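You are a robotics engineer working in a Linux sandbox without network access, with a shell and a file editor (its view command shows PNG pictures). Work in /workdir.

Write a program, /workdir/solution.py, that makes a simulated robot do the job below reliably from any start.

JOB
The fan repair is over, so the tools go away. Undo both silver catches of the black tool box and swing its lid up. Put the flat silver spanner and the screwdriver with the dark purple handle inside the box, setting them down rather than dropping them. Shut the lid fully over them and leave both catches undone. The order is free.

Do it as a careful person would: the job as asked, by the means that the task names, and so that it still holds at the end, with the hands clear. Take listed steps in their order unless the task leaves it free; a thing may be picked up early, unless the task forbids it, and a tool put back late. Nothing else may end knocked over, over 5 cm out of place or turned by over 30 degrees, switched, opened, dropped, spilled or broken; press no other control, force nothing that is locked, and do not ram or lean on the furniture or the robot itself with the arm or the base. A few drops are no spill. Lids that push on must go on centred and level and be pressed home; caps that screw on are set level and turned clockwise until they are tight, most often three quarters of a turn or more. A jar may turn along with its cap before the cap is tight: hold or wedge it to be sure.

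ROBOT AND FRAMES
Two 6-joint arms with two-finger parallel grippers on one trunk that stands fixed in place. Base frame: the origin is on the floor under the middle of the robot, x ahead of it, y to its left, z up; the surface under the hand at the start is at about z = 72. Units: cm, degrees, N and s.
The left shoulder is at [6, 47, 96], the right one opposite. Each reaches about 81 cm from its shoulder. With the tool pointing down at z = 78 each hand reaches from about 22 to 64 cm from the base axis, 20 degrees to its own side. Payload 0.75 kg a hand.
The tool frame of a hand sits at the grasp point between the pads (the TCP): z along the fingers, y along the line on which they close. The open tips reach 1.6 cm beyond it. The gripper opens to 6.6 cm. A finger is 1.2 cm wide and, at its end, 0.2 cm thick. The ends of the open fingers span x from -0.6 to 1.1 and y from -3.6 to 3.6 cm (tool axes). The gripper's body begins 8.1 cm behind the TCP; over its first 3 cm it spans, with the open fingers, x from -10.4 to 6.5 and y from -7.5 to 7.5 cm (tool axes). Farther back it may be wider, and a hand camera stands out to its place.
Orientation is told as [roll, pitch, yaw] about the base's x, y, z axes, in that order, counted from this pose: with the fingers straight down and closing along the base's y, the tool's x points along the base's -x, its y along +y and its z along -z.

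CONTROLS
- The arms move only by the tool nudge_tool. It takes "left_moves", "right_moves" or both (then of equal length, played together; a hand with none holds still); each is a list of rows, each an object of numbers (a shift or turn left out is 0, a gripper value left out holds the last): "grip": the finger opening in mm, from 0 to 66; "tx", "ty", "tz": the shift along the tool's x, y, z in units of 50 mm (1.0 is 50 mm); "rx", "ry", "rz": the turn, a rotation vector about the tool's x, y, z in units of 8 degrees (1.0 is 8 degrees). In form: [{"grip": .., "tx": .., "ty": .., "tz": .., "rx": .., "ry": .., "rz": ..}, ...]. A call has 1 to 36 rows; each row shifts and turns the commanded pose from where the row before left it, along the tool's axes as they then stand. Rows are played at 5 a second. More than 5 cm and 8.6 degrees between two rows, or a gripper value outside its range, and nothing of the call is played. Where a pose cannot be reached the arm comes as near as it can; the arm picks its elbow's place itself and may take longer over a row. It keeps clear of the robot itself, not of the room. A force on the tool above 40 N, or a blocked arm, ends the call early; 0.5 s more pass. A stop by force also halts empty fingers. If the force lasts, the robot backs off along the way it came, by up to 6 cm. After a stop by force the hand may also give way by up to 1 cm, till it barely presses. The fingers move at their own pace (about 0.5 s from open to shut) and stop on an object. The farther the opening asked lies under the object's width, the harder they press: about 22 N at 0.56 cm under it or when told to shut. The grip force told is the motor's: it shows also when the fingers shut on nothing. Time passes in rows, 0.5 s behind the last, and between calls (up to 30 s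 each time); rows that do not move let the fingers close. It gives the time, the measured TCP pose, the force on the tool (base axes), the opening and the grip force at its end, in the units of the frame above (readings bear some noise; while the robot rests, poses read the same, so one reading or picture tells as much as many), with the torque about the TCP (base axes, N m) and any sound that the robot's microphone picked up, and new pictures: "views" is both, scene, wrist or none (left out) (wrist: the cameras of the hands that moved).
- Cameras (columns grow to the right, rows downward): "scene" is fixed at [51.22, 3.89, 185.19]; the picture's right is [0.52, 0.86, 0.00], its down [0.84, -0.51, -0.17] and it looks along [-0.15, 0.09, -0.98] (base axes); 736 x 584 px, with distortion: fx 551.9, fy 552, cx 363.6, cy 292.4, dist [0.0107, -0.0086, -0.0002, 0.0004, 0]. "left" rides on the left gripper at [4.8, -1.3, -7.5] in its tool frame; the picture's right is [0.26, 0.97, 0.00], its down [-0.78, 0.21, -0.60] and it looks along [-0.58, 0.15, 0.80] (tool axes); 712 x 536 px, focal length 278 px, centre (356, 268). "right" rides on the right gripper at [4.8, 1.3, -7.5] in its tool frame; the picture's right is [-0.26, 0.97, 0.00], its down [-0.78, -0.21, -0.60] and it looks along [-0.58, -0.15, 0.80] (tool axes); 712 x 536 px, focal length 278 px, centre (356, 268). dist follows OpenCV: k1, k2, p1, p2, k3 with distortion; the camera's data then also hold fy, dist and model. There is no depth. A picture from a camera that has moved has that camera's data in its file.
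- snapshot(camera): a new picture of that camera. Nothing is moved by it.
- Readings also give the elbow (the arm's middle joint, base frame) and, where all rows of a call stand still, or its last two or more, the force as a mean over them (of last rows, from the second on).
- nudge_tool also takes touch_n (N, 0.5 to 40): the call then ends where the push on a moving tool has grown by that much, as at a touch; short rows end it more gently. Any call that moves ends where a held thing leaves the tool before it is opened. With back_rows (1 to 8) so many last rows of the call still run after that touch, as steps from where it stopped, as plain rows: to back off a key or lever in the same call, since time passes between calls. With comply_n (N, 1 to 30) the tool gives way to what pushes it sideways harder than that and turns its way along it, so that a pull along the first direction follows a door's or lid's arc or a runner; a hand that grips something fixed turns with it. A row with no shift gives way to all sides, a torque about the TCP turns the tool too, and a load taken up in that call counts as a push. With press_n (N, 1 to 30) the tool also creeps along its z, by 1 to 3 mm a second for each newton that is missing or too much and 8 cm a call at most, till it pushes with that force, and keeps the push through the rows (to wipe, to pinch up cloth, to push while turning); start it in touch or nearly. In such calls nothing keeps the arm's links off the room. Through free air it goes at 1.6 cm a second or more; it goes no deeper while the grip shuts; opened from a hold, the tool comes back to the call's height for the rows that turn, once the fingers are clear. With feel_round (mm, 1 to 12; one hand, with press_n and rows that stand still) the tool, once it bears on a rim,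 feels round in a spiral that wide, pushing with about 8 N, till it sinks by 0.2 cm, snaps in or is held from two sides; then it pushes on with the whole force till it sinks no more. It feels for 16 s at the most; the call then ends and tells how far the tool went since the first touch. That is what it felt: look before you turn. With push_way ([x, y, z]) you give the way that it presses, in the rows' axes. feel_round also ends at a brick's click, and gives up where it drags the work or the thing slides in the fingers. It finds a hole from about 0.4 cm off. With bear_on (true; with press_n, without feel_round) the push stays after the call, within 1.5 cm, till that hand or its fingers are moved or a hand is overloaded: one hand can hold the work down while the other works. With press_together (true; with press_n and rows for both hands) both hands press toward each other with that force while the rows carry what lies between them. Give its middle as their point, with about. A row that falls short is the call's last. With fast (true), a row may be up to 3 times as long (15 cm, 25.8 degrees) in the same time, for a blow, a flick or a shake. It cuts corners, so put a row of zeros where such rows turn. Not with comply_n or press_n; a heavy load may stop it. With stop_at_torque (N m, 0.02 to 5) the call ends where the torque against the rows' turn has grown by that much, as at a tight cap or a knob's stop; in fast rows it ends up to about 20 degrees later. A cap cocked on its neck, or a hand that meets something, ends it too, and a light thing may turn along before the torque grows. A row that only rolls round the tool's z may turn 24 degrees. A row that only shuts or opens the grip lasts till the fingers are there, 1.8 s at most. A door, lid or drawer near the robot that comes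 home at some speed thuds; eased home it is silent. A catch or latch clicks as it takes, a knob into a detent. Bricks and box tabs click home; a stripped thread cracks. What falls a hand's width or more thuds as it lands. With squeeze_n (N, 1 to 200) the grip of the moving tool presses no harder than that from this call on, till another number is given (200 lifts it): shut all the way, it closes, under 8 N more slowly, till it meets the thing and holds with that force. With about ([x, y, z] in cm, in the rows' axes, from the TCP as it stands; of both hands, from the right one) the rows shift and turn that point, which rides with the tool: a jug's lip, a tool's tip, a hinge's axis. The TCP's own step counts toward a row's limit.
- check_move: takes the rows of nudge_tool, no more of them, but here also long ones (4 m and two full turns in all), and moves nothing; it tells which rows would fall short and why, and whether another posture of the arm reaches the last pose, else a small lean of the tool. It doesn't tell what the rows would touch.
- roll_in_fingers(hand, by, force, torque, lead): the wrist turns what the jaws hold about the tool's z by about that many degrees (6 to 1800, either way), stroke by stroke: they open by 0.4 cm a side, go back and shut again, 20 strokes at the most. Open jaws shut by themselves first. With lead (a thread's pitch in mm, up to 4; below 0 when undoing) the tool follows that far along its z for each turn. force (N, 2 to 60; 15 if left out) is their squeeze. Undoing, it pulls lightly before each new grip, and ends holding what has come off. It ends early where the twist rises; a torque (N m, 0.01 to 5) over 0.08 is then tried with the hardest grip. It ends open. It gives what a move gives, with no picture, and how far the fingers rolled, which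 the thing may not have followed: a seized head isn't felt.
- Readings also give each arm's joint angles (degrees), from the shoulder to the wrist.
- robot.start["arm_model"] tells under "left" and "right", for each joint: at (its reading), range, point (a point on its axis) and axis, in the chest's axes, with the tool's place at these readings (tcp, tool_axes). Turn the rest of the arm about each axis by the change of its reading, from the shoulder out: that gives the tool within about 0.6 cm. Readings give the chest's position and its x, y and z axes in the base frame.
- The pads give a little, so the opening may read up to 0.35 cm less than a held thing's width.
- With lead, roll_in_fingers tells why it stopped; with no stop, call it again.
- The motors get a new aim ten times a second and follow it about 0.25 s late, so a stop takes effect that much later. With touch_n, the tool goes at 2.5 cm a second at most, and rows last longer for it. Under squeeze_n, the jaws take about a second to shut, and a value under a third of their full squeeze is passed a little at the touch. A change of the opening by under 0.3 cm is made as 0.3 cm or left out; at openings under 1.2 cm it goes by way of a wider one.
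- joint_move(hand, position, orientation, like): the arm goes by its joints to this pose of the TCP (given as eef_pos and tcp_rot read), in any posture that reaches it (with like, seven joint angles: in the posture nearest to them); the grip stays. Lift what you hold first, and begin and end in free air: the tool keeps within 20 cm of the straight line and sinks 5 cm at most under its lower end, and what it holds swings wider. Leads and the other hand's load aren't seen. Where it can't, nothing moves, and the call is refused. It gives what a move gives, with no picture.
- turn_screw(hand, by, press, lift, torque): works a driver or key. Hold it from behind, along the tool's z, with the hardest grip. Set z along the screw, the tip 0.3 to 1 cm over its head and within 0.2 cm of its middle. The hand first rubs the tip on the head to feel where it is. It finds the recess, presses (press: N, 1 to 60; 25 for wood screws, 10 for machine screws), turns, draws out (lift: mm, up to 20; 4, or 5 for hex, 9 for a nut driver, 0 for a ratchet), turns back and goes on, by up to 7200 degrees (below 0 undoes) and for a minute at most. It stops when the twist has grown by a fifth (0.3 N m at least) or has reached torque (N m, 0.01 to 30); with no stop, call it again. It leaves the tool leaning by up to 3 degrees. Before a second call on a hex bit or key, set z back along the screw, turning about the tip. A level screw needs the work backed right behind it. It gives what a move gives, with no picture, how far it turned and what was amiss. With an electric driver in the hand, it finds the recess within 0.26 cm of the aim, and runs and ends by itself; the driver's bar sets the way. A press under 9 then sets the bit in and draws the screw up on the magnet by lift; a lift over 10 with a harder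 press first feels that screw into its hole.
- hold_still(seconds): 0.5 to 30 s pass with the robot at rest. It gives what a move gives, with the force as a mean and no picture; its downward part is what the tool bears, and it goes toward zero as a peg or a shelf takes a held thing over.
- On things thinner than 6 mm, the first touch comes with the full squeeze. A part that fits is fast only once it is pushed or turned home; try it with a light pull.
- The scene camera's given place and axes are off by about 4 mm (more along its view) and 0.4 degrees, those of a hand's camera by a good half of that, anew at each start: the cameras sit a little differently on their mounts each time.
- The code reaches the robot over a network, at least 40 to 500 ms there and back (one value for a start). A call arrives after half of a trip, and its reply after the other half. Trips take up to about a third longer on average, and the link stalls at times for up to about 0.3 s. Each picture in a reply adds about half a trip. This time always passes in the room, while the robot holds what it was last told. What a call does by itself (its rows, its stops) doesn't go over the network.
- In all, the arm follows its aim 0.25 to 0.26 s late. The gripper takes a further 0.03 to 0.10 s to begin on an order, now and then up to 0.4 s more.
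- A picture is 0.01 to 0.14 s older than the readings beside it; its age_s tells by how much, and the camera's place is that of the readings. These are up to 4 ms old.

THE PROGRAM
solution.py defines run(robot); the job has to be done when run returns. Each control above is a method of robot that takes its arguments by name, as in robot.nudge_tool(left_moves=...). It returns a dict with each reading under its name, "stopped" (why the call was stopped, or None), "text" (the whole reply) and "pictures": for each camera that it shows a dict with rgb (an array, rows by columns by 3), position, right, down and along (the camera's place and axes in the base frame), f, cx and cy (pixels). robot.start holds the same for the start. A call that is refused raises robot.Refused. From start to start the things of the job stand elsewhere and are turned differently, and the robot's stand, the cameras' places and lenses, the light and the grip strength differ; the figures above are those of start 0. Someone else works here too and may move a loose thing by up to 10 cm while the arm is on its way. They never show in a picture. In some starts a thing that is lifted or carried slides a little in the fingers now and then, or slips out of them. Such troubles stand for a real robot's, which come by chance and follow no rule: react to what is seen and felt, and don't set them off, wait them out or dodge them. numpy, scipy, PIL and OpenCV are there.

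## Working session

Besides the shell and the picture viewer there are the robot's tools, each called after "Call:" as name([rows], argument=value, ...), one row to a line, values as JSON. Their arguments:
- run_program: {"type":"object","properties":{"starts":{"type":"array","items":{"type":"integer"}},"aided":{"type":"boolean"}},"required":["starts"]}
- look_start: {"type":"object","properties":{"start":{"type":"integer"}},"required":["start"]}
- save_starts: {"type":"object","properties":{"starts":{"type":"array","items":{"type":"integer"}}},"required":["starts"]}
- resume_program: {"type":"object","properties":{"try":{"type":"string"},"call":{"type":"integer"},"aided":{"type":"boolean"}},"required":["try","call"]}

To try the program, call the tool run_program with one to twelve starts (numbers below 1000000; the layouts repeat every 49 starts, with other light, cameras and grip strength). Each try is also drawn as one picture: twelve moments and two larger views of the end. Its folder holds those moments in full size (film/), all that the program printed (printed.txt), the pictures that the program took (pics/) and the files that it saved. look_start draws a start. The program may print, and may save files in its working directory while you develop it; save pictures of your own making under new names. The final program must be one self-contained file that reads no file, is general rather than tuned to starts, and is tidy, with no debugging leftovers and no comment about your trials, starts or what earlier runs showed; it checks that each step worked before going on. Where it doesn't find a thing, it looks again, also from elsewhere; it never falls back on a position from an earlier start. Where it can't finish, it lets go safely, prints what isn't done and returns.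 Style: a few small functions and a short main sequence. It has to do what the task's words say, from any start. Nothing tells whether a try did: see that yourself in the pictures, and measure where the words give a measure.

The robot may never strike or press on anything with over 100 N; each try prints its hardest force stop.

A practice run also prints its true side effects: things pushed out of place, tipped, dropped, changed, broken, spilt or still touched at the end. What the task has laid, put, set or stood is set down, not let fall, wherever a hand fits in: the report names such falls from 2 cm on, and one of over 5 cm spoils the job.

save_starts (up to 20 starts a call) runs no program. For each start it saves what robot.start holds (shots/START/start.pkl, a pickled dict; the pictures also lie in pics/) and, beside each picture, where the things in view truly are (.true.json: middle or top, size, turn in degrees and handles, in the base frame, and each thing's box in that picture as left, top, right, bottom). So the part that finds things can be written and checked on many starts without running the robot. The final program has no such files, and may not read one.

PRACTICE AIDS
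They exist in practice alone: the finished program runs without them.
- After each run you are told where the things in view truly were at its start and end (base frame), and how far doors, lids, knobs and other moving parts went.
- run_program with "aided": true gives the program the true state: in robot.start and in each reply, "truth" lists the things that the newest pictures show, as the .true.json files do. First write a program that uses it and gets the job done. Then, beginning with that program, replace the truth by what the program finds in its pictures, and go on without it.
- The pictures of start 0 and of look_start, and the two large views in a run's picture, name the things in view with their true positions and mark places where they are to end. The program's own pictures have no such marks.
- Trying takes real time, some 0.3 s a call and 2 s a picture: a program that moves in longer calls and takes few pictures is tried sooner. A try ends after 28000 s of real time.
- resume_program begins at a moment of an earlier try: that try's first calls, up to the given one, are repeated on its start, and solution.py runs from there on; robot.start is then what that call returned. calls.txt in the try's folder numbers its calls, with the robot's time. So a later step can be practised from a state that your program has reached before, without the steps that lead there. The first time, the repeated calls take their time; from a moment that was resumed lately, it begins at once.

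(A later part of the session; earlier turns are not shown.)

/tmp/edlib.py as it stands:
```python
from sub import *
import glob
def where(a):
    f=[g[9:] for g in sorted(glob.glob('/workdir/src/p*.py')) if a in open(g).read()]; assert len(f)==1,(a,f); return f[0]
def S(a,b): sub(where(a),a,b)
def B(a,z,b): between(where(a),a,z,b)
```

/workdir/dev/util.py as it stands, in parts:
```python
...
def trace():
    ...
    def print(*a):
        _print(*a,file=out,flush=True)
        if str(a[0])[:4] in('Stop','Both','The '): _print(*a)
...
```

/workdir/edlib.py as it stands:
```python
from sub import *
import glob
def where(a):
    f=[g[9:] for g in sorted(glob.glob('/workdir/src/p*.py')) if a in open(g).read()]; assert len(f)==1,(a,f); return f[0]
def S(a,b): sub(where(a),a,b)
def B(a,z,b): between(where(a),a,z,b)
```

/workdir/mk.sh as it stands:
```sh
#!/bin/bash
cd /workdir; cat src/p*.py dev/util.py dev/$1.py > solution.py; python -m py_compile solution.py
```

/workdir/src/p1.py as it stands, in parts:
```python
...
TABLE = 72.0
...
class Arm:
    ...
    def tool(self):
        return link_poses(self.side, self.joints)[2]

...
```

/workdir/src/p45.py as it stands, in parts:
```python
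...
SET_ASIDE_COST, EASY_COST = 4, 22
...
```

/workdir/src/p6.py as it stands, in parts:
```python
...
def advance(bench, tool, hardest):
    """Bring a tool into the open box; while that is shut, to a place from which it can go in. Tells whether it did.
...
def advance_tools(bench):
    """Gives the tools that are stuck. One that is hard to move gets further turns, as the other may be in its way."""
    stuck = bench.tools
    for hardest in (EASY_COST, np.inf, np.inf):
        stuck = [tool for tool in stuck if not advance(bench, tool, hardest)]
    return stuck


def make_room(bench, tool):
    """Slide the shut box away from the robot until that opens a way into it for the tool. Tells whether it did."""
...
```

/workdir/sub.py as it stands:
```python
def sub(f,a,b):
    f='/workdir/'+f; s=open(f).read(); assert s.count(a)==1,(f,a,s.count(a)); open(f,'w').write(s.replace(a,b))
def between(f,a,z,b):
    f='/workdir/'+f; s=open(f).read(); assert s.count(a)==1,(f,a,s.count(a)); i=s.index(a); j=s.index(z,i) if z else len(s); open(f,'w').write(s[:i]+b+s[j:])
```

```bash
cd /workdir; cat > /tmp/ed.py <<'E'
from edlib import *
S("def advance(bench, tool, hardest):","def advance(bench, tool):")
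S("        if cost >= (hardest if tool.level == TABLE else np.inf):","        if cost == np.inf:")
B("def advance_tools(","def make_room(",'''def advance_tools(bench):
    """Gives the tools that are stuck. The first one gets a second turn, as the other may have been in its way."""
    stuck = [tool for tool in bench.tools if not advance(bench, tool)]
    return [tool for tool in stuck if tool is bench.tools[-1] or not advance(bench, tool)]


''')
S("SET_ASIDE_COST, EASY_COST = 4, 22","SET_ASIDE_COST = 4")
E
PYTHONPATH=/workdir python /tmp/ed.py; ./mk.sh e20; python -c "print([l+294 for l in (48,45,5,20,26,27,21,17,41,44,46,47)])"
```

```text
[342, 339, 299, 314, 320, 321, 315, 311, 335, 338, 340, 341]
```

Call:
run_program(starts=[342,339,299,314,320,321,315,311,335,338,340,341], aided=true)

```text
start 342: the program ran to its end; ended at 392 s after 123 calls; force stops 0; side effects: none; picture: runs/059_start342/film.png
truly, at the start (base frame, cm): left tool box catch middle [39.6, 1.2, 84.3], turned to 0.0 degrees (shut 0.0, open 100.0); right tool box catch middle [39.6, -21.2, 84.3], turned to 0.0 degrees (shut 0.0, open 100.0); tool box lid middle [50.8, -10.0, 88.7], turned to -0.0 degrees (shut 0.0, open 105.0); spanner middle [43.2, 22.9, 72.4], turned 26.0 degrees; tool box middle [50.9, -10.0, 78.1], turned -90.0 degrees; cross-head screwdriver middle [33.4, 5.8, 73.5], turned -97.0 degrees
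truly, at the end (base frame, cm): left tool box catch middle [38.1, 0.9, 81.4], turned to 100.0 degrees (shut 0.0, open 100.0); right tool box catch middle [38.4, -21.5, 81.4], turned to 100.0 degrees (shut 0.0, open 100.0); tool box lid middle [50.7, -10.2, 88.7], turned to -0.0 degrees (shut 0.0, open 105.0); spanner middle [54.3, -2.4, 75.1], turned 122.0 degrees; tool box middle [50.8, -10.2, 78.1], turned -89.0 degrees; cross-head screwdriver middle [51.9, -18.1, 73.7], turned -89.0 degrees
truly, parts that move: left tool box catch turns from 0 (shut) to 100 (open) degrees: 0 at the start, 0 to 100 on the way, 100 at the end; right tool box catch turns from 0 (shut) to 100 (open) degrees: 0 at the start, 0 to 100 on the way, 100 at the end; tool box lid turns from 0 (shut) to 105 (open) degrees: -0 at the start, -0 to 105 on the way, -0 at the end; right table drawer slides from 0 (shut) to 300 (open) mm: 0 at the start, 0 to 0 on the way, 0 at the end; left table drawer slides from 0 (shut) to 300 (open) mm: 0 at the start, 0 to 0 on the way, 0 at the end; rim ring clip turns from 0 (shut) to 80 (open) degrees: 80 at the start, 80 to 80 on the way, 80 at the end
Both tools are in the box, the lid is shut and the catches are undone.

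start 339: the program ran to its end; ended at 557 s after 172 calls; force stops 0; side effects: none; picture: runs/059_start339/film.png
truly, at the start (base frame, cm): left tool box catch middle [34.6, 1.2, 84.3], turned to 0.0 degrees (shut 0.0, open 100.0); right tool box catch middle [34.6, -21.2, 84.3], turned to 0.0 degrees (shut 0.0, open 100.0); tool box lid middle [45.8, -10.0, 88.7], turned to -0.0 degrees (shut 0.0, open 105.0); spanner middle [33.3, 29.2, 72.4], turned -26.0 degrees; tool box middle [45.9, -10.0, 78.1], turned -90.0 degrees; cross-head screwdriver middle [24.6, 11.6, 73.5], turned 57.0 degrees
truly, at the end (base frame, cm): left tool box catch middle [33.0, 1.5, 81.4], turned to 100.0 degrees (shut 0.0, open 100.0); right tool box catch middle [32.4, -20.8, 81.4], turned to 100.0 degrees (shut 0.0, open 100.0); tool box lid middle [45.1, -10.0, 88.7], turned to -0.0 degrees (shut 0.0, open 105.0); tool box middle [45.2, -10.0, 78.1], turned -91.0 degrees; cross-head screwdriver middle [46.1, -15.2, 73.9], turned -90.0 degrees
truly, parts that move: left tool box catch turns from 0 (shut) to 100 (open) degrees: 0 at the start, 0 to 100 on the way, 100 at the end; right tool box catch turns from 0 (shut) to 100 (open) degrees: 0 at the start, 0 to 100 on the way, 100 at the end; tool box lid turns from 0 (shut) to 105 (open) degrees: -0 at the start, -0 to 105 on the way, -0 at the end; rim ring clip turns from 0 (shut) to 80 (open) degrees: 80 at the start, 80 to 80 on the way, 80 at the end
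Both tools are in the box, the lid is shut and the catches are undone.

start 299: the program ran to its end; ended at 456 s after 129 calls; force stops 0; side effects: none; picture: runs/059_start299/film.png
truly, at the start (base frame, cm): left tool box catch middle [38.5, 1.3, 84.3], turned to 0.0 degrees (shut 0.0, open 100.0); right tool box catch middle [40.0, -21.1, 84.3], turned to 0.0 degrees (shut 0.0, open 100.0); tool box lid middle [50.4, -9.1, 88.7], turned to -0.0 degrees (shut 0.0, open 105.0); spanner middle [38.6, 30.8, 72.4], turned -32.0 degrees; tool box middle [50.5, -9.1, 78.1], turned -86.0 degrees; cross-head screwdriver middle [30.0, 9.3, 73.5], turned -103.0 degrees
truly, at the end (base frame, cm): left tool box catch middle [37.1, 0.4, 81.4], turned to 100.0 degrees (shut 0.0, open 100.0); right tool box catch middle [39.2, -21.9, 81.4], turned to 100.0 degrees (shut 0.0, open 100.0); tool box lid middle [50.6, -9.6, 88.7], turned to -0.0 degrees (shut 0.0, open 105.0); spanner middle [50.7, -8.6, 72.8], turned -25.0 degrees; tool box middle [50.6, -9.6, 78.1], turned -85.0 degrees
truly, parts that move: left tool box catch turns from 0 (shut) to 100 (open) degrees: 0 at the start, 0 to 100 on the way, 100 at the end; right tool box catch turns from 0 (shut) to 100 (open) degrees: 0 at the start, 0 to 100 on the way, 100 at the end; tool box lid turns from 0 (shut) to 105 (open) degrees: -0 at the start, -0 to 105 on the way, -0 at the end; rim ring clip turns from 0 (shut) to 80 (open) degrees: 80 at the start, 80 to 80 on the way, 80 at the end
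Both tools are in the box, the lid is shut and the catches are undone.

start 314: the program ran to its end; ended at 638 s after 221 calls; force stops 0; side effects: none; picture: runs/059_start314/film.png
truly, at the start (base frame, cm): left tool box catch middle [40.0, -42.2, 84.3], turned to 0.0 degrees (shut 0.0, open 100.0); right tool box catch middle [58.2, -29.1, 84.3], turned to 0.0 degrees (shut 0.0, open 100.0); tool box lid middle [42.6, -26.5, 88.7], turned to -0.0 degrees (shut 0.0, open 105.0); spanner middle [63.1, 18.9, 72.4], turned -83.0 degrees; tool box middle [42.6, -26.5, 78.1], turned 36.0 degrees; cross-head screwdriver middle [30.4, -5.6, 73.5], turned -146.0 degrees
truly, at the end (base frame, cm): left tool box catch middle [41.0, -43.1, 81.4], turned to 100.0 degrees (shut 0.0, open 100.0); right tool box catch middle [59.3, -30.2, 81.4], turned to 100.0 degrees (shut 0.0, open 100.0); tool box lid middle [43.0, -26.5, 88.7], turned to -0.0 degrees (shut 0.0, open 105.0); spanner middle [42.6, -21.5, 72.8], turned -174.0 degrees; tool box middle [42.9, -26.5, 78.1], turned 35.0 degrees; cross-head screwdriver middle [39.3, -24.2, 73.7], turned -173.0 degrees
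truly, parts that move: left tool box catch turns from 0 (shut) to 100 (open) degrees: 0 at the start, 0 to 100 on the way, 100 at the end; right tool box catch turns from 0 (shut) to 100 (open) degrees: 0 at the start, 0 to 100 on the way, 100 at the end; tool box lid turns from 0 (shut) to 105 (open) degrees: -0 at the start, -0 to 105 on the way, -0 at the end; rim ring clip turns from 0 (shut) to 80 (open) degrees: 80 at the start, 80 to 80 on the way, 80 at the end
Both tools are in the box, the lid is shut and the catches are undone.

start 320: the program ran to its end; ended at 911 s after 254 calls; force stops 0; side effects: none; picture: runs/059_start320/film.png
truly, at the start (base frame, cm): left tool box catch middle [59.1, -31.1, 84.3], turned to 0.0 degrees (shut 0.0, open 100.0); right tool box catch middle [60.7, -8.7, 84.3], turned to 0.0 degrees (shut 0.0, open 100.0); tool box lid middle [48.7, -19.1, 88.7], turned to -0.0 degrees (shut 0.0, open 105.0); spanner middle [41.3, 23.0, 72.4], turned -147.0 degrees; tool box middle [48.6, -19.1, 78.1], turned 86.0 degrees; cross-head screwdriver middle [26.7, -14.8, 73.5], turned 67.0 degrees
truly, at the end (base frame, cm): left tool box catch middle [60.6, -31.8, 81.4], turned to 100.0 degrees (shut 0.0, open 100.0); right tool box catch middle [62.7, -9.4, 81.4], turned to 100.0 degrees (shut 0.0, open 100.0); tool box lid middle [49.3, -19.4, 88.7], turned to -0.0 degrees (shut 0.0, open 105.0); spanner middle [43.2, -23.0, 72.8], turned 74.0 degrees; tool box middle [49.2, -19.4, 78.1], turned 85.0 degrees; cross-head screwdriver middle [46.7, -21.6, 73.7], turned 55.0 degrees
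truly, parts that move: left tool box catch turns from 0 (shut) to 100 (open) degrees: 0 at the start, 0 to 100 on the way, 100 at the end; right tool box catch turns from 0 (shut) to 100 (open) degrees: 0 at the start, 0 to 100 on the way, 100 at the end; tool box lid turns from 0 (shut) to 105 (open) degrees: -0 at the start, -0 to 105 on the way, -0 at the end; rim ring clip turns from 0 (shut) to 80 (open) degrees: 80 at the start, 80 to 80 on the way, 80 at the end; right table drawer slides from 0 (shut) to 300 (open) mm: 0 at the start, 0 to 0 on the way, 0 at the end
Both tools are in the box, the lid is shut and the catches are undone.

start 321: the program ran to its end; ended at 524 s after 158 calls; force stops 0; side effects: none; picture: runs/059_start321/film.png
truly, at the start (base frame, cm): left tool box catch middle [36.4, 2.3, 84.3], turned to 0.0 degrees (shut 0.0, open 100.0); right tool box catch middle [35.2, -20.0, 84.3], turned to 0.0 degrees (shut 0.0, open 100.0); tool box lid middle [47.0, -9.5, 88.7], turned to -0.0 degrees (shut 0.0, open 105.0); spanner middle [36.4, 22.5, 72.4], turned 0.0 degrees; tool box middle [47.1, -9.5, 78.1], turned -93.0 degrees; cross-head screwdriver middle [25.4, -2.1, 73.5], turned -97.0 degrees
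truly, at the end (base frame, cm): left tool box catch middle [34.9, 2.2, 81.4], turned to 100.0 degrees (shut 0.0, open 100.0); right tool box catch middle [33.7, -20.1, 81.4], turned to 100.0 degrees (shut 0.0, open 100.0); tool box lid middle [46.7, -9.6, 88.7], turned to -0.0 degrees (shut 0.0, open 105.0); spanner middle [47.7, -7.7, 72.8], turned -17.0 degrees; tool box middle [46.8, -9.6, 78.1], turned -93.0 degrees
truly, parts that move: left tool box catch turns from 0 (shut) to 100 (open) degrees: 0 at the start, 0 to 100 on the way, 100 at the end; right tool box catch turns from 0 (shut) to 100 (open) degrees: 0 at the start, 0 to 100 on the way, 100 at the end; tool box lid turns from 0 (shut) to 105 (open) degrees: -0 at the start, -0 to 105 on the way, -0 at the end; right table drawer slides from 0 (shut) to 300 (open) mm: 0 at the start, 0 to 0 on the way, 0 at the end
Both tools are in the box, the lid is shut and the catches are undone.

start 315: the program ran to its end; ended at 904 s after 247 calls; force stops 0; side effects: none; picture: runs/059_start315/film.png
truly, at the start (base frame, cm): left tool box catch middle [44.6, 11.2, 84.3], turned to 0.0 degrees (shut 0.0, open 100.0); right tool box catch middle [44.6, -11.2, 84.3], turned to 0.0 degrees (shut 0.0, open 100.0); tool box lid middle [55.8, 0.0, 88.7], turned to -0.0 degrees (shut 0.0, open 105.0); spanner middle [38.6, 36.3, 72.4], turned -8.0 degrees; tool box middle [55.9, 0.0, 78.1], turned -90.0 degrees; cross-head screwdriver middle [29.3, 17.4, 73.5], turned -93.0 degrees
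truly, at the end (base frame, cm): left tool box catch middle [43.8, 11.5, 81.4], turned to 100.0 degrees (shut 0.0, open 100.0); right tool box catch middle [43.3, -10.9, 81.4], turned to 100.0 degrees (shut 0.0, open 100.0); tool box lid middle [56.0, 0.0, 88.7], turned to -0.0 degrees (shut 0.0, open 105.0); spanner middle [56.7, -1.6, 73.6], turned 14.0 degrees; tool box middle [56.1, 0.0, 78.1], turned -91.0 degrees
truly, parts that move: left tool box catch turns from 0 (shut) to 100 (open) degrees: 0 at the start, 0 to 100 on the way, 100 at the end; right tool box catch turns from 0 (shut) to 100 (open) degrees: 0 at the start, 0 to 100 on the way, 100 at the end; tool box lid turns from 0 (shut) to 105 (open) degrees: -0 at the start, -0 to 105 on the way, -0 at the end; rim ring clip turns from 0 (shut) to 80 (open) degrees: 80 at the start, 80 to 80 on the way, 80 at the end
Both tools are in the box, the lid is shut and the catches are undone.

start 311: the program ran to its end; ended at 632 s after 177 calls; force stops 0; side effects: none; picture: runs/059_start311/film.png
truly, at the start (base frame, cm): left tool box catch middle [44.6, 6.2, 84.3], turned to 0.0 degrees (shut 0.0, open 100.0); right tool box catch middle [44.6, -16.2, 84.3], turned to 0.0 degrees (shut 0.0, open 100.0); tool box lid middle [55.8, -5.0, 88.7], turned to -0.0 degrees (shut 0.0, open 105.0); spanner middle [38.2, 25.3, 72.4], turned -43.0 degrees; tool box middle [55.9, -5.0, 78.1], turned -90.0 degrees; cross-head screwdriver middle [39.0, -6.5, 73.5], turned -113.0 degrees
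truly, at the end (base frame, cm): left tool box catch middle [46.6, 7.1, 81.4], turned to 100.0 degrees (shut 0.0, open 100.0); right tool box catch middle [43.7, -15.1, 81.4], turned to 100.0 degrees (shut 0.0, open 100.0); tool box lid middle [57.5, -5.6, 88.7], turned to -0.0 degrees (shut 0.0, open 105.0); spanner middle [59.1, -16.6, 72.8], turned -77.0 degrees; tool box middle [57.6, -5.6, 78.1], turned -97.0 degrees; cross-head screwdriver middle [59.7, -11.0, 73.7], turned -113.0 degrees
truly, parts that move: left tool box catch turns from 0 (shut) to 100 (open) degrees: 0 at the start, 0 to 100 on the way, 100 at the end; right tool box catch turns from 0 (shut) to 100 (open) degrees: 0 at the start, 0 to 100 on the way, 100 at the end; tool box lid turns from 0 (shut) to 105 (open) degrees: -0 at the start, -0 to 105 on the way, -0 at the end
Both tools are in the box, the lid is shut and the catches are undone.

start 335: the program ran to its end; ended at 540 s after 178 calls; force stops 0; side effects: none; picture: runs/059_start335/film.png
truly, at the start (base frame, cm): left tool box catch middle [45.2, 4.8, 84.3], turned to 0.0 degrees (shut 0.0, open 100.0); right tool box catch middle [45.0, -17.6, 84.3], turned to 0.0 degrees (shut 0.0, open 100.0); tool box lid middle [56.3, -6.5, 88.7], turned to -0.0 degrees (shut 0.0, open 105.0); spanner middle [35.8, 33.4, 72.4], turned -29.0 degrees; tool box middle [56.4, -6.5, 78.1], turned -91.0 degrees; cross-head screwdriver middle [34.7, -3.4, 73.5], turned -93.0 degrees
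truly, at the end (base frame, cm): left tool box catch middle [43.6, 4.1, 81.4], turned to 100.0 degrees (shut 0.0, open 100.0); right tool box catch middle [43.6, -18.3, 81.4], turned to 100.0 degrees (shut 0.0, open 100.0); tool box lid middle [56.1, -7.1, 88.7], turned to -0.0 degrees (shut 0.0, open 105.0); spanner middle [56.4, -6.6, 72.8], turned -29.0 degrees; tool box middle [56.2, -7.1, 78.1], turned -90.0 degrees; cross-head screwdriver middle [57.5, -15.2, 73.5], turned -88.0 degrees
truly, parts that move: left tool box catch turns from 0 (shut) to 100 (open) degrees: 0 at the start, 0 to 100 on the way, 100 at the end; right tool box catch turns from 0 (shut) to 100 (open) degrees: 0 at the start, 0 to 100 on the way, 100 at the end; tool box lid turns from 0 (shut) to 105 (open) degrees: -0 at the start, -0 to 105 on the way, -0 at the end; right table drawer slides from 0 (shut) to 300 (open) mm: 0 at the start, 0 to 0 on the way, 0 at the end
Both tools are in the box, the lid is shut and the catches are undone.

start 338: the program ran to its end; ended at 571 s after 158 calls; force stops 0; side effects: none; picture: runs/059_start338/film.png
truly, at the start (base frame, cm): left tool box catch middle [33.1, -4.6, 84.3], turned to 0.0 degrees (shut 0.0, open 100.0); right tool box catch middle [37.0, -26.7, 84.3], turned to 0.0 degrees (shut 0.0, open 100.0); tool box lid middle [46.1, -13.7, 88.7], turned to -0.0 degrees (shut 0.0, open 105.0); spanner middle [45.8, 22.0, 72.4], turned 61.0 degrees; tool box middle [46.2, -13.7, 78.1], turned -80.0 degrees; cross-head screwdriver middle [24.3, -10.1, 73.5], turned -90.0 degrees
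truly, at the end (base frame, cm): left tool box catch middle [32.7, -4.4, 81.4], turned to 100.0 degrees (shut 0.0, open 100.0); right tool box catch middle [35.7, -26.6, 81.4], turned to 100.0 degrees (shut 0.0, open 100.0); tool box lid middle [46.5, -13.9, 88.7], turned to -0.0 degrees (shut 0.0, open 105.0); spanner middle [46.6, -13.4, 72.8], turned -6.0 degrees; tool box middle [46.6, -13.8, 78.1], turned -82.0 degrees; cross-head screwdriver middle [50.2, -17.7, 74.7], turned -95.0 degrees
truly, parts that move: left tool box catch turns from 0 (shut) to 100 (open) degrees: 0 at the start, 0 to 100 on the way, 100 at the end; right tool box catch turns from 0 (shut) to 100 (open) degrees: 0 at the start, 0 to 100 on the way, 100 at the end; tool box lid turns from 0 (shut) to 105 (open) degrees: -0 at the start, -0 to 105 on the way, -0 at the end; right table drawer slides from 0 (shut) to 300 (open) mm: 0 at the start, 0 to 0 on the way, 0 at the end; left table drawer slides from 0 (shut) to 300 (open) mm: 0 at the start, 0 to 0 on the way, 0 at the end; rim ring clip turns from 0 (shut) to 80 (open) degrees: 80 at the start, 80 to 80 on the way, 80 at the end
Both tools are in the box, the lid is shut and the catches are undone.

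start 340: the program ran to its end; ended at 566 s after 158 calls; force stops 0; side effects: none; picture: runs/059_start340/film.png
truly, at the start (base frame, cm): left tool box catch middle [42.6, 11.3, 84.3], turned to 0.0 degrees (shut 0.0, open 100.0); right tool box catch middle [41.8, -11.1, 84.3], turned to 0.0 degrees (shut 0.0, open 100.0); tool box lid middle [53.4, -0.3, 88.7], turned to -0.0 degrees (shut 0.0, open 105.0); spanner middle [35.2, 28.5, 72.4], turned 14.0 degrees; tool box middle [53.5, -0.3, 78.1], turned -92.0 degrees; cross-head screwdriver middle [33.5, 1.7, 73.5], turned -115.0 degrees
truly, at the end (base frame, cm): left tool box catch middle [41.1, 10.7, 81.4], turned to 100.0 degrees (shut 0.0, open 100.0); right tool box catch middle [40.7, -11.7, 81.4], turned to 100.0 degrees (shut 0.0, open 100.0); tool box lid middle [53.3, -0.8, 88.7], turned to -0.0 degrees (shut 0.0, open 105.0); spanner middle [54.9, -10.0, 72.8], turned -76.0 degrees; tool box middle [53.4, -0.8, 78.1], turned -91.0 degrees; cross-head screwdriver middle [56.7, -4.0, 73.7], turned -106.0 degrees
truly, parts that move: left tool box catch turns from 0 (shut) to 100 (open) degrees: 0 at the start, 0 to 100 on the way, 100 at the end; right tool box catch turns from 0 (shut) to 100 (open) degrees: 0 at the start, 0 to 100 on the way, 100 at the end; tool box lid turns from 0 (shut) to 105 (open) degrees: -0 at the start, -0 to 105 on the way, -0 at the end; right table drawer slides from 0 (shut) to 300 (open) mm: 0 at the start, 0 to 0 on the way, 0 at the end
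Both tools are in the box, the lid is shut and the catches are undone.

start 341: the program ran to its end; ended at 587 s after 175 calls; force stops 0; side effects: none; picture: runs/059_start341/film.png
truly, at the start (base frame, cm): left tool box catch middle [37.2, -1.5, 84.3], turned to 0.0 degrees (shut 0.0, open 100.0); right tool box catch middle [36.6, -23.9, 84.3], turned to 0.0 degrees (shut 0.0, open 100.0); tool box lid middle [48.1, -13.0, 88.7], turned to -0.0 degrees (shut 0.0, open 105.0); spanner middle [42.8, 20.1, 72.4], turned -64.0 degrees; tool box middle [48.2, -13.0, 78.1], turned -91.0 degrees; cross-head screwdriver middle [30.5, -4.2, 73.5], turned 81.0 degrees
truly, at the end (base frame, cm): left tool box catch middle [35.8, -1.5, 81.4], turned to 100.0 degrees (shut 0.0, open 100.0); right tool box catch middle [35.3, -23.9, 81.4], turned to 100.0 degrees (shut 0.0, open 100.0); tool box lid middle [48.0, -13.0, 88.7], turned to -0.0 degrees (shut 0.0, open 105.0); spanner middle [51.0, -12.9, 72.8], turned -120.0 degrees; tool box middle [48.1, -13.0, 78.1], turned -91.0 degrees
truly, parts that move: left tool box catch turns from 0 (shut) to 100 (open) degrees: 0 at the start, 0 to 100 on the way, 100 at the end; right tool box catch turns from 0 (shut) to 100 (open) degrees: 0 at the start, 0 to 100 on the way, 100 at the end; tool box lid turns from 0 (shut) to 105 (open) degrees: -0 at the start, -0 to 105 on the way, -0 at the end; right table drawer slides from 0 (shut) to 300 (open) mm: 0 at the start, 0 to 0 on the way, 0 at the end; left table drawer slides from 0 (shut) to 300 (open) mm: 0 at the start, 0 to 0 on the way, 0 at the end; rim ring clip turns from 0 (shut) to 80 (open) degrees: 80 at the start, 80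 to 80 on the way, 80 at the end
Both tools are in the box, the lid is shut and the catches are undone.
```

```bash
cd /workdir; cat > brief.py <<'E'
import sys,glob,re,os
for d in sorted(glob.glob(f'/workdir/runs/{sys.argv[1]}*')):
    L=open(d+'/trace.txt').read().splitlines(); T='\n'.join(L)
    nx=[re.match(r' next (\w+) ([\d.inf]+) (\w)',l) for l in L]; nx=' '.join(f'{m[1][:2]}{m[3]}{m[2]}' for m in nx if m)
    print('##',d.split('start')[-1],'slides',len(re.findall(r'slide_box.*\n look',T)),'clicks',T.count('click'),'lids',len(re.findall(r'swing_by\w+ .*\n look',T)),nx)
    for i,l in enumerate(L):
        m=re.match(r'\s+come_down (\w) ([\d.]+) err \[(.*?)\]',l)
        if re.search('NOT OK|SHORT|MOVED (?!.*slide_box)|thud|Stopped|not clear|Not done',l) or m and float(m[3].split()[2])>1.3: print('     ',re.sub(r'\s+',' ',l)[:170])
E
python brief.py 059
```

```text
## 299 slides 0 clicks 2 lids 1 spl24.7 spl19.6 scr10.4
## 311 slides 1 clicks 2 lids 4 spl14.2 spr8.8 scNinf scr14.6
       come_down r 344.2 err [0.3 0.8 1.4] gap 1.2 ner [59.0, -16.7, 74.2] -69.0 t13 ver [39.0, -6.5, 73.5] -113.0 t0 
## 314 slides 0 clicks 2 lids 2 spl22.1 spr6.9 scr4.8 spr4.1 spr3.8 spr3.9 scr6.6
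## 315 slides 2 clicks 2 lids 2 spl17.0 spr12.0 spNinf scl18.4 scr13.2 spNinf spl16.1 spl24.6 spl24.6 spr23.0 spr24.8
       swing_by_rim r 522.2 err [ 0.1 -0.3 -0.5] gap 6.4 l 100.0 r 100.0 lid -0.0 box [55.7, -0.8, 78.1] -89.0 t0 heard: thud 
## 320 slides 6 clicks 2 lids 0 scr13.4 spl18.6 spr23.8 spr23.5 spr23.4 spr23.9 scr20.3
      SHORT travel 740.4 33 ["ow 30 (row 30: the arm can't take that pose from this posture; short by 0.9 cm and 2.0 degrees)"]
       travel r 740.4 err [ 0.9 3.7 -2.1] gap 1.25 ner [-7.3, -32.9, 136.2] 74.0 t55 ver [31.5, 15.0, 73.3] 79.0 t30 NOT OK None
       come_down r 768.3 err [0.5 0.4 1.4] gap 1.22 ner [47.5, -22.6, 74.5] 74.0 t25 ver [31.5, 15.0, 73.3] 79.0 t30 
       come_down r 836.9 err [0.8 0.2 1.8] gap 2.66 ner [47.0, -22.6, 72.8] 72.0 t1 ver [49.9, -21.3, 75.7] 54.0 t19 
## 321 slides 0 clicks 2 lids 1 scl10.4 spl16.5 spr4.6 scr12.0
## 335 slides 0 clicks 2 lids 2 spl16.3 spr11.5 spl18.0 spr8.0 scr9.6
## 338 slides 2 clicks 2 lids 1 spl10.1 spl10.2 spr5.5 scr6.3
## 339 slides 0 clicks 2 lids 1 scl10.9 spl19.4 scl15.7 scr5.9
       come_down r 506.3 err [0.6 0.5 1.4] gap 2.48 ner [45.6, -8.7, 73.3] 30.0 t5 ver [46.5, -15.4, 74.0] -89.0 t8 
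## 340 slides 0 clicks 2 lids 1 scl6.9 spl14.5 spr9.2 scl15.7
       swing_by_rim r 548.6 err [-0.1 -0.2 -0.4] gap 6.46 l 100.0 r 100.0 lid -0.0 box [53.4, -0.8, 78.1] -91.0 t0 heard: thud 
## 341 slides 0 clicks 2 lids 1 scl8.0 spl10.5 spr5.4 scr7.3
## 342 slides 0 clicks 2 lids 2 spl30.0 scr8.6
       come_down l 278.4 err [ 0.5 -1. 2.3] gap 1.29 ner [54.1, -2.3, 75.1] 121.0 t6 ver [33.4, 5.8, 73.5] -97.0 t0 
```

```bash
cd /workdir; for s in 320 314; do echo "#### $s"; sed -n '/== open the lid/,/== put/p' runs/059_start$s/trace.txt | grep -v '^saved' | sed 's/ ver \[.*//; s/  */ /g' | cut -c1-130; done
```

```text
#### 320
== open the lid [ 53.19 -18.57 -6.48]
 find spa None [ 28.5 -2.8 297. ] 0.28
 find spa r [ 30.3 -6.5 297. ] 0.64
 next spa 23.8 r [ 30 180] -3 -> [ 47.7 -22.5 72.4] -111 -30 6s
 find spa r [ 30.2 -6.3 117. ] 0.27
 find spa None [ 28.5 -2.8 297. ] 0.28
 find spa r [ 29.1 -4.1 297. ] 0.57
 next spa 23.5 r [ 30 180] 0 -> [ 47.7 -22.5 72.4] -111 -30 6s
 find spa r [ 30.3 -6.5 117. ] 0.34
 find spa None [ 28.5 -2.8 297. ] 0.28
 find spa r [ 30.1 -6.1 117. ] 0.76
 next spa 23.4 r [ 30 180] -3 -> [ 47.7 -22.5 72.4] -111 -30 6s
 find spa r [ 30.4 -6.7 117. ] 0.31
 find spa None [ 28.5 -2.8 297. ] 0.28
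 find spa r [ 30.3 -6.5 297. ] 0.66
 next spa 23.9 r [ 30 180] -3 -> [ 47.7 -22.5 72.4] -111 -30 6s
 find spa r [ 30.3 -6.5 117. ] 0.24
 come_down r 726.5 err [-0. -0. 0.2] gap 3.38 ner [30.0, -6.7, 72.4] -60.0 t1
 come_down r 727.7 err [-0. 0. 0.5] gap 3.41 ner [30.0, -6.7, 72.4] -60.0 t1
 take_up r 728.9 err [-0. -0. -0.] gap 3.34 ner [30.0, -6.7, 72.4] -60.0 t1
 take_up r 730.2 err [-0. 0. -0.] gap 1.25 ner [29.9, -6.7, 72.4] -61.0 t2
SHORT travel 740.4 33 ["ow 30 (row 30: the arm can't take that pose from this posture; short by 0.9 cm and 2.0 degrees)"]
TEXT ['right_force: [-0.8, 3.0, 13.0]', 'right_grip_force: 32.8', "right hand out of reach, approached as far as the arm can: row 
 travel r 740.4 err [ 0.9 3.7 -2.1] gap 1.25 ner [-7.3, -32.9, 136.2] 74.0 t55
 come_down r 768.3 err [0.5 0.4 1.4] gap 1.22 ner [47.5, -22.6, 74.5] 74.0 t25
 set_down r 770.4 err [0. 0.5 0.4] gap 3.22 ner [47.0, -22.6, 72.8] 72.0 t1
 find spa r [ 47.6 -22.5 252. ] 0.94
 find scr None [31.8 15.1 78. ] 0.89
 next scr 20.3 r [-20 0] -15 -> [ 49.9 -21.2 72.4] 53 30 8s
 find scr r [31.8 14.8 78. ] 1.17
 come_down r 808.9 err [-0. 0.3 0.2] gap 4.42 ner [47.0, -22.6, 72.8] 72.0 t1
 come_down r 810.4 err [-0. 0.4 0.5] gap 4.37 ner [47.0, -22.6, 72.8] 72.0 t1
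 take_up r 811.6 err [-0. 0. 0.2] gap 4.39 ner [47.0, -22.6, 72.8] 72.0 t1
 take_up r 812.9 err [-0. 0. 0.1] gap 2.69 ner [47.0, -22.6, 72.8] 72.0 t1
 come_down r 836.9 err [0.8 0.2 1.8] gap 2.66 ner [47.0, -22.6, 72.8] 72.0 t1
 set_down r 839.3 err [0. 0.1 0.2] gap 4.42 ner [47.0, -22.6, 72.8] 73.0 t1
 find scr r [ 50.7 -21.2 54. ] 0.97
== put the tools in [ 53.2 -18.57 -6.5 ]
#### 314
== open the lid [ 43.45 -25.08 -53.53]
 find spa None [ 60.1 -48.2 102. ] 0.83
 next spa 4.1 r [10 0] 0 -> [ 41.6 -22.7 72.4] 6 10 9s
 find spa r [ 58.4 -50. 282. ] 1.26
 find spa None [ 60.1 -48.2 102. ] 0.83
 next spa 3.8 r [10 0] 0 -> [ 41.7 -22.7 72.4] 6 10 6s
 find spa r [ 58.4 -50. 282. ] 1.32
 come_down r 443.1 err [0.8 0.1 1.1] gap 3.33 ner [59.6, -49.8, 72.4] -79.0 t1
 take_up r 444.3 err [ 0.3 -0. 0.1] gap 3.3 ner [59.6, -49.8, 72.4] -79.0 t1
 take_up r 446.8 err [-0. 0.1 0.1] gap 0.0 ner [59.7, -49.8, 72.4] -79.0 t1
 find spa None [ 60.5 -48.2 99. ] 0.83
 next spa 3.9 r [10 0] 0 -> [ 41.7 -22.7 72.4] 6 10 6s
 find spa r [ 58.9 -49.7 99. ] 1.3
 come_down r 474.8 err [0.3 0.1 0.6] gap 3.33 ner [59.7, -49.8, 72.4] -79.0 t1
 take_up r 476.0 err [ 0.2 -0.1 0.1] gap 3.25 ner [59.7, -49.8, 72.4] -79.0 t1
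 take_up r 477.2 err [ 0.2 -0.2 0.1] gap 1.26 ner [60.3, -49.8, 72.4] -80.0 t1
 come_down r 490.8 err [0.2 0.1 0.5] gap 1.23 ner [42.0, -22.6, 72.9] -172.0 t8
 set_down r 493.0 err [ 0. 0.2 -0.1] gap 3.25 ner [42.1, -22.6, 72.8] -172.0 t1
 find spa r [ 41.7 -22.4 186. ] 0.93
 find scr None [ 54. -48.7 123. ] 0.7
 next scr 6.6 r [ 0 180] 0 -> [ 39.3 -24.5 72.4] -173 0 6s
 find scr r [ 52.4 -50.5 120. ] 1.17
 come_down r 521.9 err [ 0.1 -0.1 0.5] gap 4.51 ner [42.1, -22.6, 72.8] -172.0 t1
 take_up r 523.2 err [ 0.1 -0. -0. ] gap 4.4 ner [42.1, -22.6, 72.8] -172.0 t1
 take_up r 524.4 err [0.1 0.1 0. ] gap 2.69 ner [42.1, -22.6, 72.8] -172.0 t1
 come_down r 536.4 err [0.1 0.2 0.9] gap 2.69 ner [42.3, -22.4, 72.8] -172.0 t1
 set_down r 538.6 err [ 0. -0. 0.] gap 4.42 ner [42.2, -21.5, 72.8] -174.0 t1
 find scr r [ 39.1 -24.3 186. ] 1.36
== put the tools in [ 43.43 -25.1 -53.49]
```

```bash
cd /workdir; for s in 315; do echo "#### $s"; sed -n '/== open the lid/,/== put/p' runs/059_start$s/trace.txt | grep -v '^saved' | grep -v -E 'come_down|swing_by|MOVED' | sed 's/ ver \[.*//; s/  */ /g' | cut -c1-130; done
```

```text
#### 315
== open the lid [ 56. -1.4 181.04]
 find spa None [ 39. 35.6 351. ] 0.72
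 next spa 17.0 l [0 0] 0 -> [36. 2. 72.] -80 0 21s
 find spa l [ 39.8 36. 351. ] 1.32
 take_up l 254.8 err [-0.1 -0. -0.1] gap 3.29 ner [38.6, 36.3, 72.4] -8.0 t1
 take_up l 256.1 err [ 0. 0.1 -0. ] gap 1.26 ner [38.6, 36.3, 72.4] -8.0 t1
 set_down l 271.1 err [0.3 0.1 0. ] gap 3.29 ner [35.9, 2.5, 72.4] -78.0 t1
 find spa l [ 35.8 2.7 102. ] 1.07
 next spa 12.0 r [ 10 180] 0 -> [ 56.2 -10.4 72.4] -73 10 18s
 find spa r [35.8 2.7 99. ] 1.33
 take_up r 310.8 err [0. 0.2 0.2] gap 3.29 ner [41.0, 9.3, 72.4] -71.0 t1
 take_up r 313.4 err [ 0. -0.2 -0.2] gap 0.0 ner [41.0, 9.3, 72.4] -71.0 t1
 find spa None [ 41.4 8.8 288. ] 0.75
 next spa inf None 14s
 find scr None [ 29.9 17.1 267. ] 0.55
 next scr 18.4 l [ 10 180] 0 -> [36. 4. 72.] 80 0 19s
 find scr l [ 29.7 17.6 264. ] 1.0
 take_up l 373.8 err [-0.1 0.1 -0.1] gap 4.4 ner [41.0, 9.3, 72.4] -71.0 t1
 take_up l 375.0 err [-0.2 0.1 -0.1] gap 2.52 ner [41.0, 9.3, 72.4] -71.0 t1
 set_down l 392.6 err [ 0.1 -0.2 0.1] gap 4.4 ner [41.0, 9.3, 72.4] -71.0 t1
 find scr l [35.1 3.5 84. ] 1.63
 next scr 13.2 r [-10 0] 0 -> [55.1 -7.4 72.4] 106 -10 22s
 find scr r [35.1 3.5 84. ] 1.09
 take_up r 443.8 err [ 0.1 0.1 -0. ] gap 4.4 ner [41.0, 9.3, 72.4] -71.0 t1
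 take_up r 445.1 err [ 0. -0. 0.] gap 2.77 ner [41.0, 9.3, 72.4] -71.0 t1
 set_down r 460.7 err [0.3 0.3 0.2] gap 4.37 ner [41.0, 9.3, 72.4] -71.0 t1
 find scr r [ 55.9 -7.1 102. ] 1.13
 find spa None [ 41.4 8.8 288. ] 0.75
 next spa inf None 13s
 next spa 16.1 l [ 10 180] 3 -> [36. 4. 72.] 100 0 12s
 slide_box r 557.2 err [-0.1 0.1 0. ] gap 6.51 l 100.0 r 100.0 lid -0.0 box [57.4, -0.1, 78.1] -96.0 t0 
 slide_box r 564.1 err [ 0.1 -0. -0.2] gap 6.4 l 100.0 r 100.0 lid -0.0 box [58.5, 0.3, 78.1] -100.0 t0 
 look [ 58.8 0.01 170.22] 0 [0.84, 0.39]
 next spa 24.6 l [10 0] 9 -> [36. 2. 72.] 80 0 12s
 find spa None [ 41.4 8.8 288. ] 0.91
 next spa 24.6 l [10 0] 9 -> [36. 2. 72.] 80 0 11s
 find spa l [ 41. 9.8 108. ] 1.19
 take_up l 609.0 err [0.1 0. 0.2] gap 3.29 ner [41.0, 9.3, 72.4] -71.0 t1
 take_up l 610.2 err [ 0.2 -0.1 0.1] gap 1.26 ner [41.3, 9.4, 72.4] -71.0 t1
 set_down l 627.0 err [ 0. -0. -0.1] gap 3.33 ner [35.8, 2.0, 72.4] 81.0 t1
 find spa l [ 35.9 1.9 261. ] 1.35
 wait spa 5.5 r [-10 0] 0 -> [62.4 -8.2 72.4] 95 -30 2s
 look [ 58.6 -0.92 171.65] 105 [0.71, 0.85]
 find spa None [36.2 1.9 81. ] 0.82
 next spa 23.0 r [-10 0] 0 -> [62.5 -9.1 72.4] 96 -30 11s
 find spa r [ 35.9 1.7 261. ] 1.27
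 take_up r 722.9 err [ 0. -0.1 -0.1] gap 3.33 ner [35.8, 2.0, 72.4] 81.0 t1
 take_up r 724.2 err [-0. -0.1 -0.1] gap 1.26 ner [35.8, 2.0, 72.4] 82.0 t2
 set_down r 751.7 err [0.1 0.2 0.1] gap 3.26 ner [35.8, 2.0, 72.4] 82.0 t1
 find spa r [ 35.8 1.7 261. ] 1.27
 next spa 24.8 r [-20 0] 0 -> [58.4 -2.4 72.4] 6 30 12s
 find spa r [ 36. 1.7 261. ] 1.3
 take_up r 795.0 err [-0. 0. -0.1] gap 3.29 ner [35.8, 2.0, 72.4] 82.0 t1
 take_up r 796.2 err [ 0.1 -0. -0. ] gap 1.26 ner [36.0, 1.9, 72.4] 82.0 t1
 set_down r 815.4 err [ 0.2 -0. 0.1] gap 3.26 ner [58.5, -1.9, 73.6] 7.0 t6
 find spa r [56.8 -1.6 0. ] 0.46
== put the tools in [ 58.59 -0.93 171.68]
```

```bash
cd /workdir; python - <<'E'
import glob,re,numpy as np
o=[]
for f in sorted(glob.glob('runs/04[5-9]*/trace.txt')+glob.glob('runs/05*/trace.txt')):
    t0=None
    for l in open(f):
        if l.startswith(' next'): nx=l.strip()
        m=re.match(r'\s+take_up \w ([\d.]+) err .* gap ([\d.]+)',l)
        if m: t0=float(m[1]) if float(m[2])<3.05 and float(m[2])>1 else None
        m=re.match(r'\s+come_down \w ([\d.]+) err .* gap ([\d.]+)',l)
        if m and t0 and float(m[2])<3.05: o.append((float(m[1])-t0,f.split('/')[1],nx)); t0=None
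a=np.array([x[0] for x in o]); print(len(a),np.percentile(a,[5,25,50,75,90,95,99]).round(1))
for x in sorted(o)[-14:]: print(round(x[0]),x[1],x[2])
E
```

```text
275 [12.  14.  16.1 18.2 20.2 22.8 27.5]
23 048_start110 next scr l [20  0] 0 -> [41.3  0.8 72.4] 104 10 7s
24 048_start123 next scr r [10  0] -25 -> [ 59.  -14.3  72.4] -104 20 22s
24 057_start173 next spa 24.9 r [-30   0] -3 -> [ 43.9 -22.9  72.4] 76 30 6s
24 047_start110 next spa l [ 10 180] 3 -> [41.8  3.7 72.4] 109 -10 11s
24 052_start173 next spa r [-30   0] 0 -> [ 44.9 -23.   72.4] 77 20 11s
24 059_start320 next scr 20.3 r [-20   0] -15 -> [ 49.9 -21.2  72.4] 53 30 8s
25 047_start75 next spa r [-20   0] 3 -> [ 50.2 -21.   72.4] 152 -10 16s
25 059_start315 next spa 23.0 r [-10   0] 0 -> [62.5 -9.1 72.4] 96 -30 11s
26 047_start110 next spa l [ 20 180] 3 -> [42.  -5.8 72.4] 78 -10 7s
27 057_start173 next scr 10.0 r [ 20 180] 15 -> [ 47.5 -20.6  72.4] -133 -20 6s
28 047_start75 next scr r [ 20 180] 20 -> [ 47.3 -20.4  72.4] -132 -20 14s
28 052_start173 next scr r [ 20 180] 15 -> [ 47.5 -20.5  72.4] -132 -20 9s
29 047_start110 next spa l [20  0] 3 -> [42.  -5.8 72.4] 78 -10 7s
38 059_start320 next spa 23.9 r [ 30 180] -3 -> [ 47.7 -22.5  72.4] -111 -30 6s
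```

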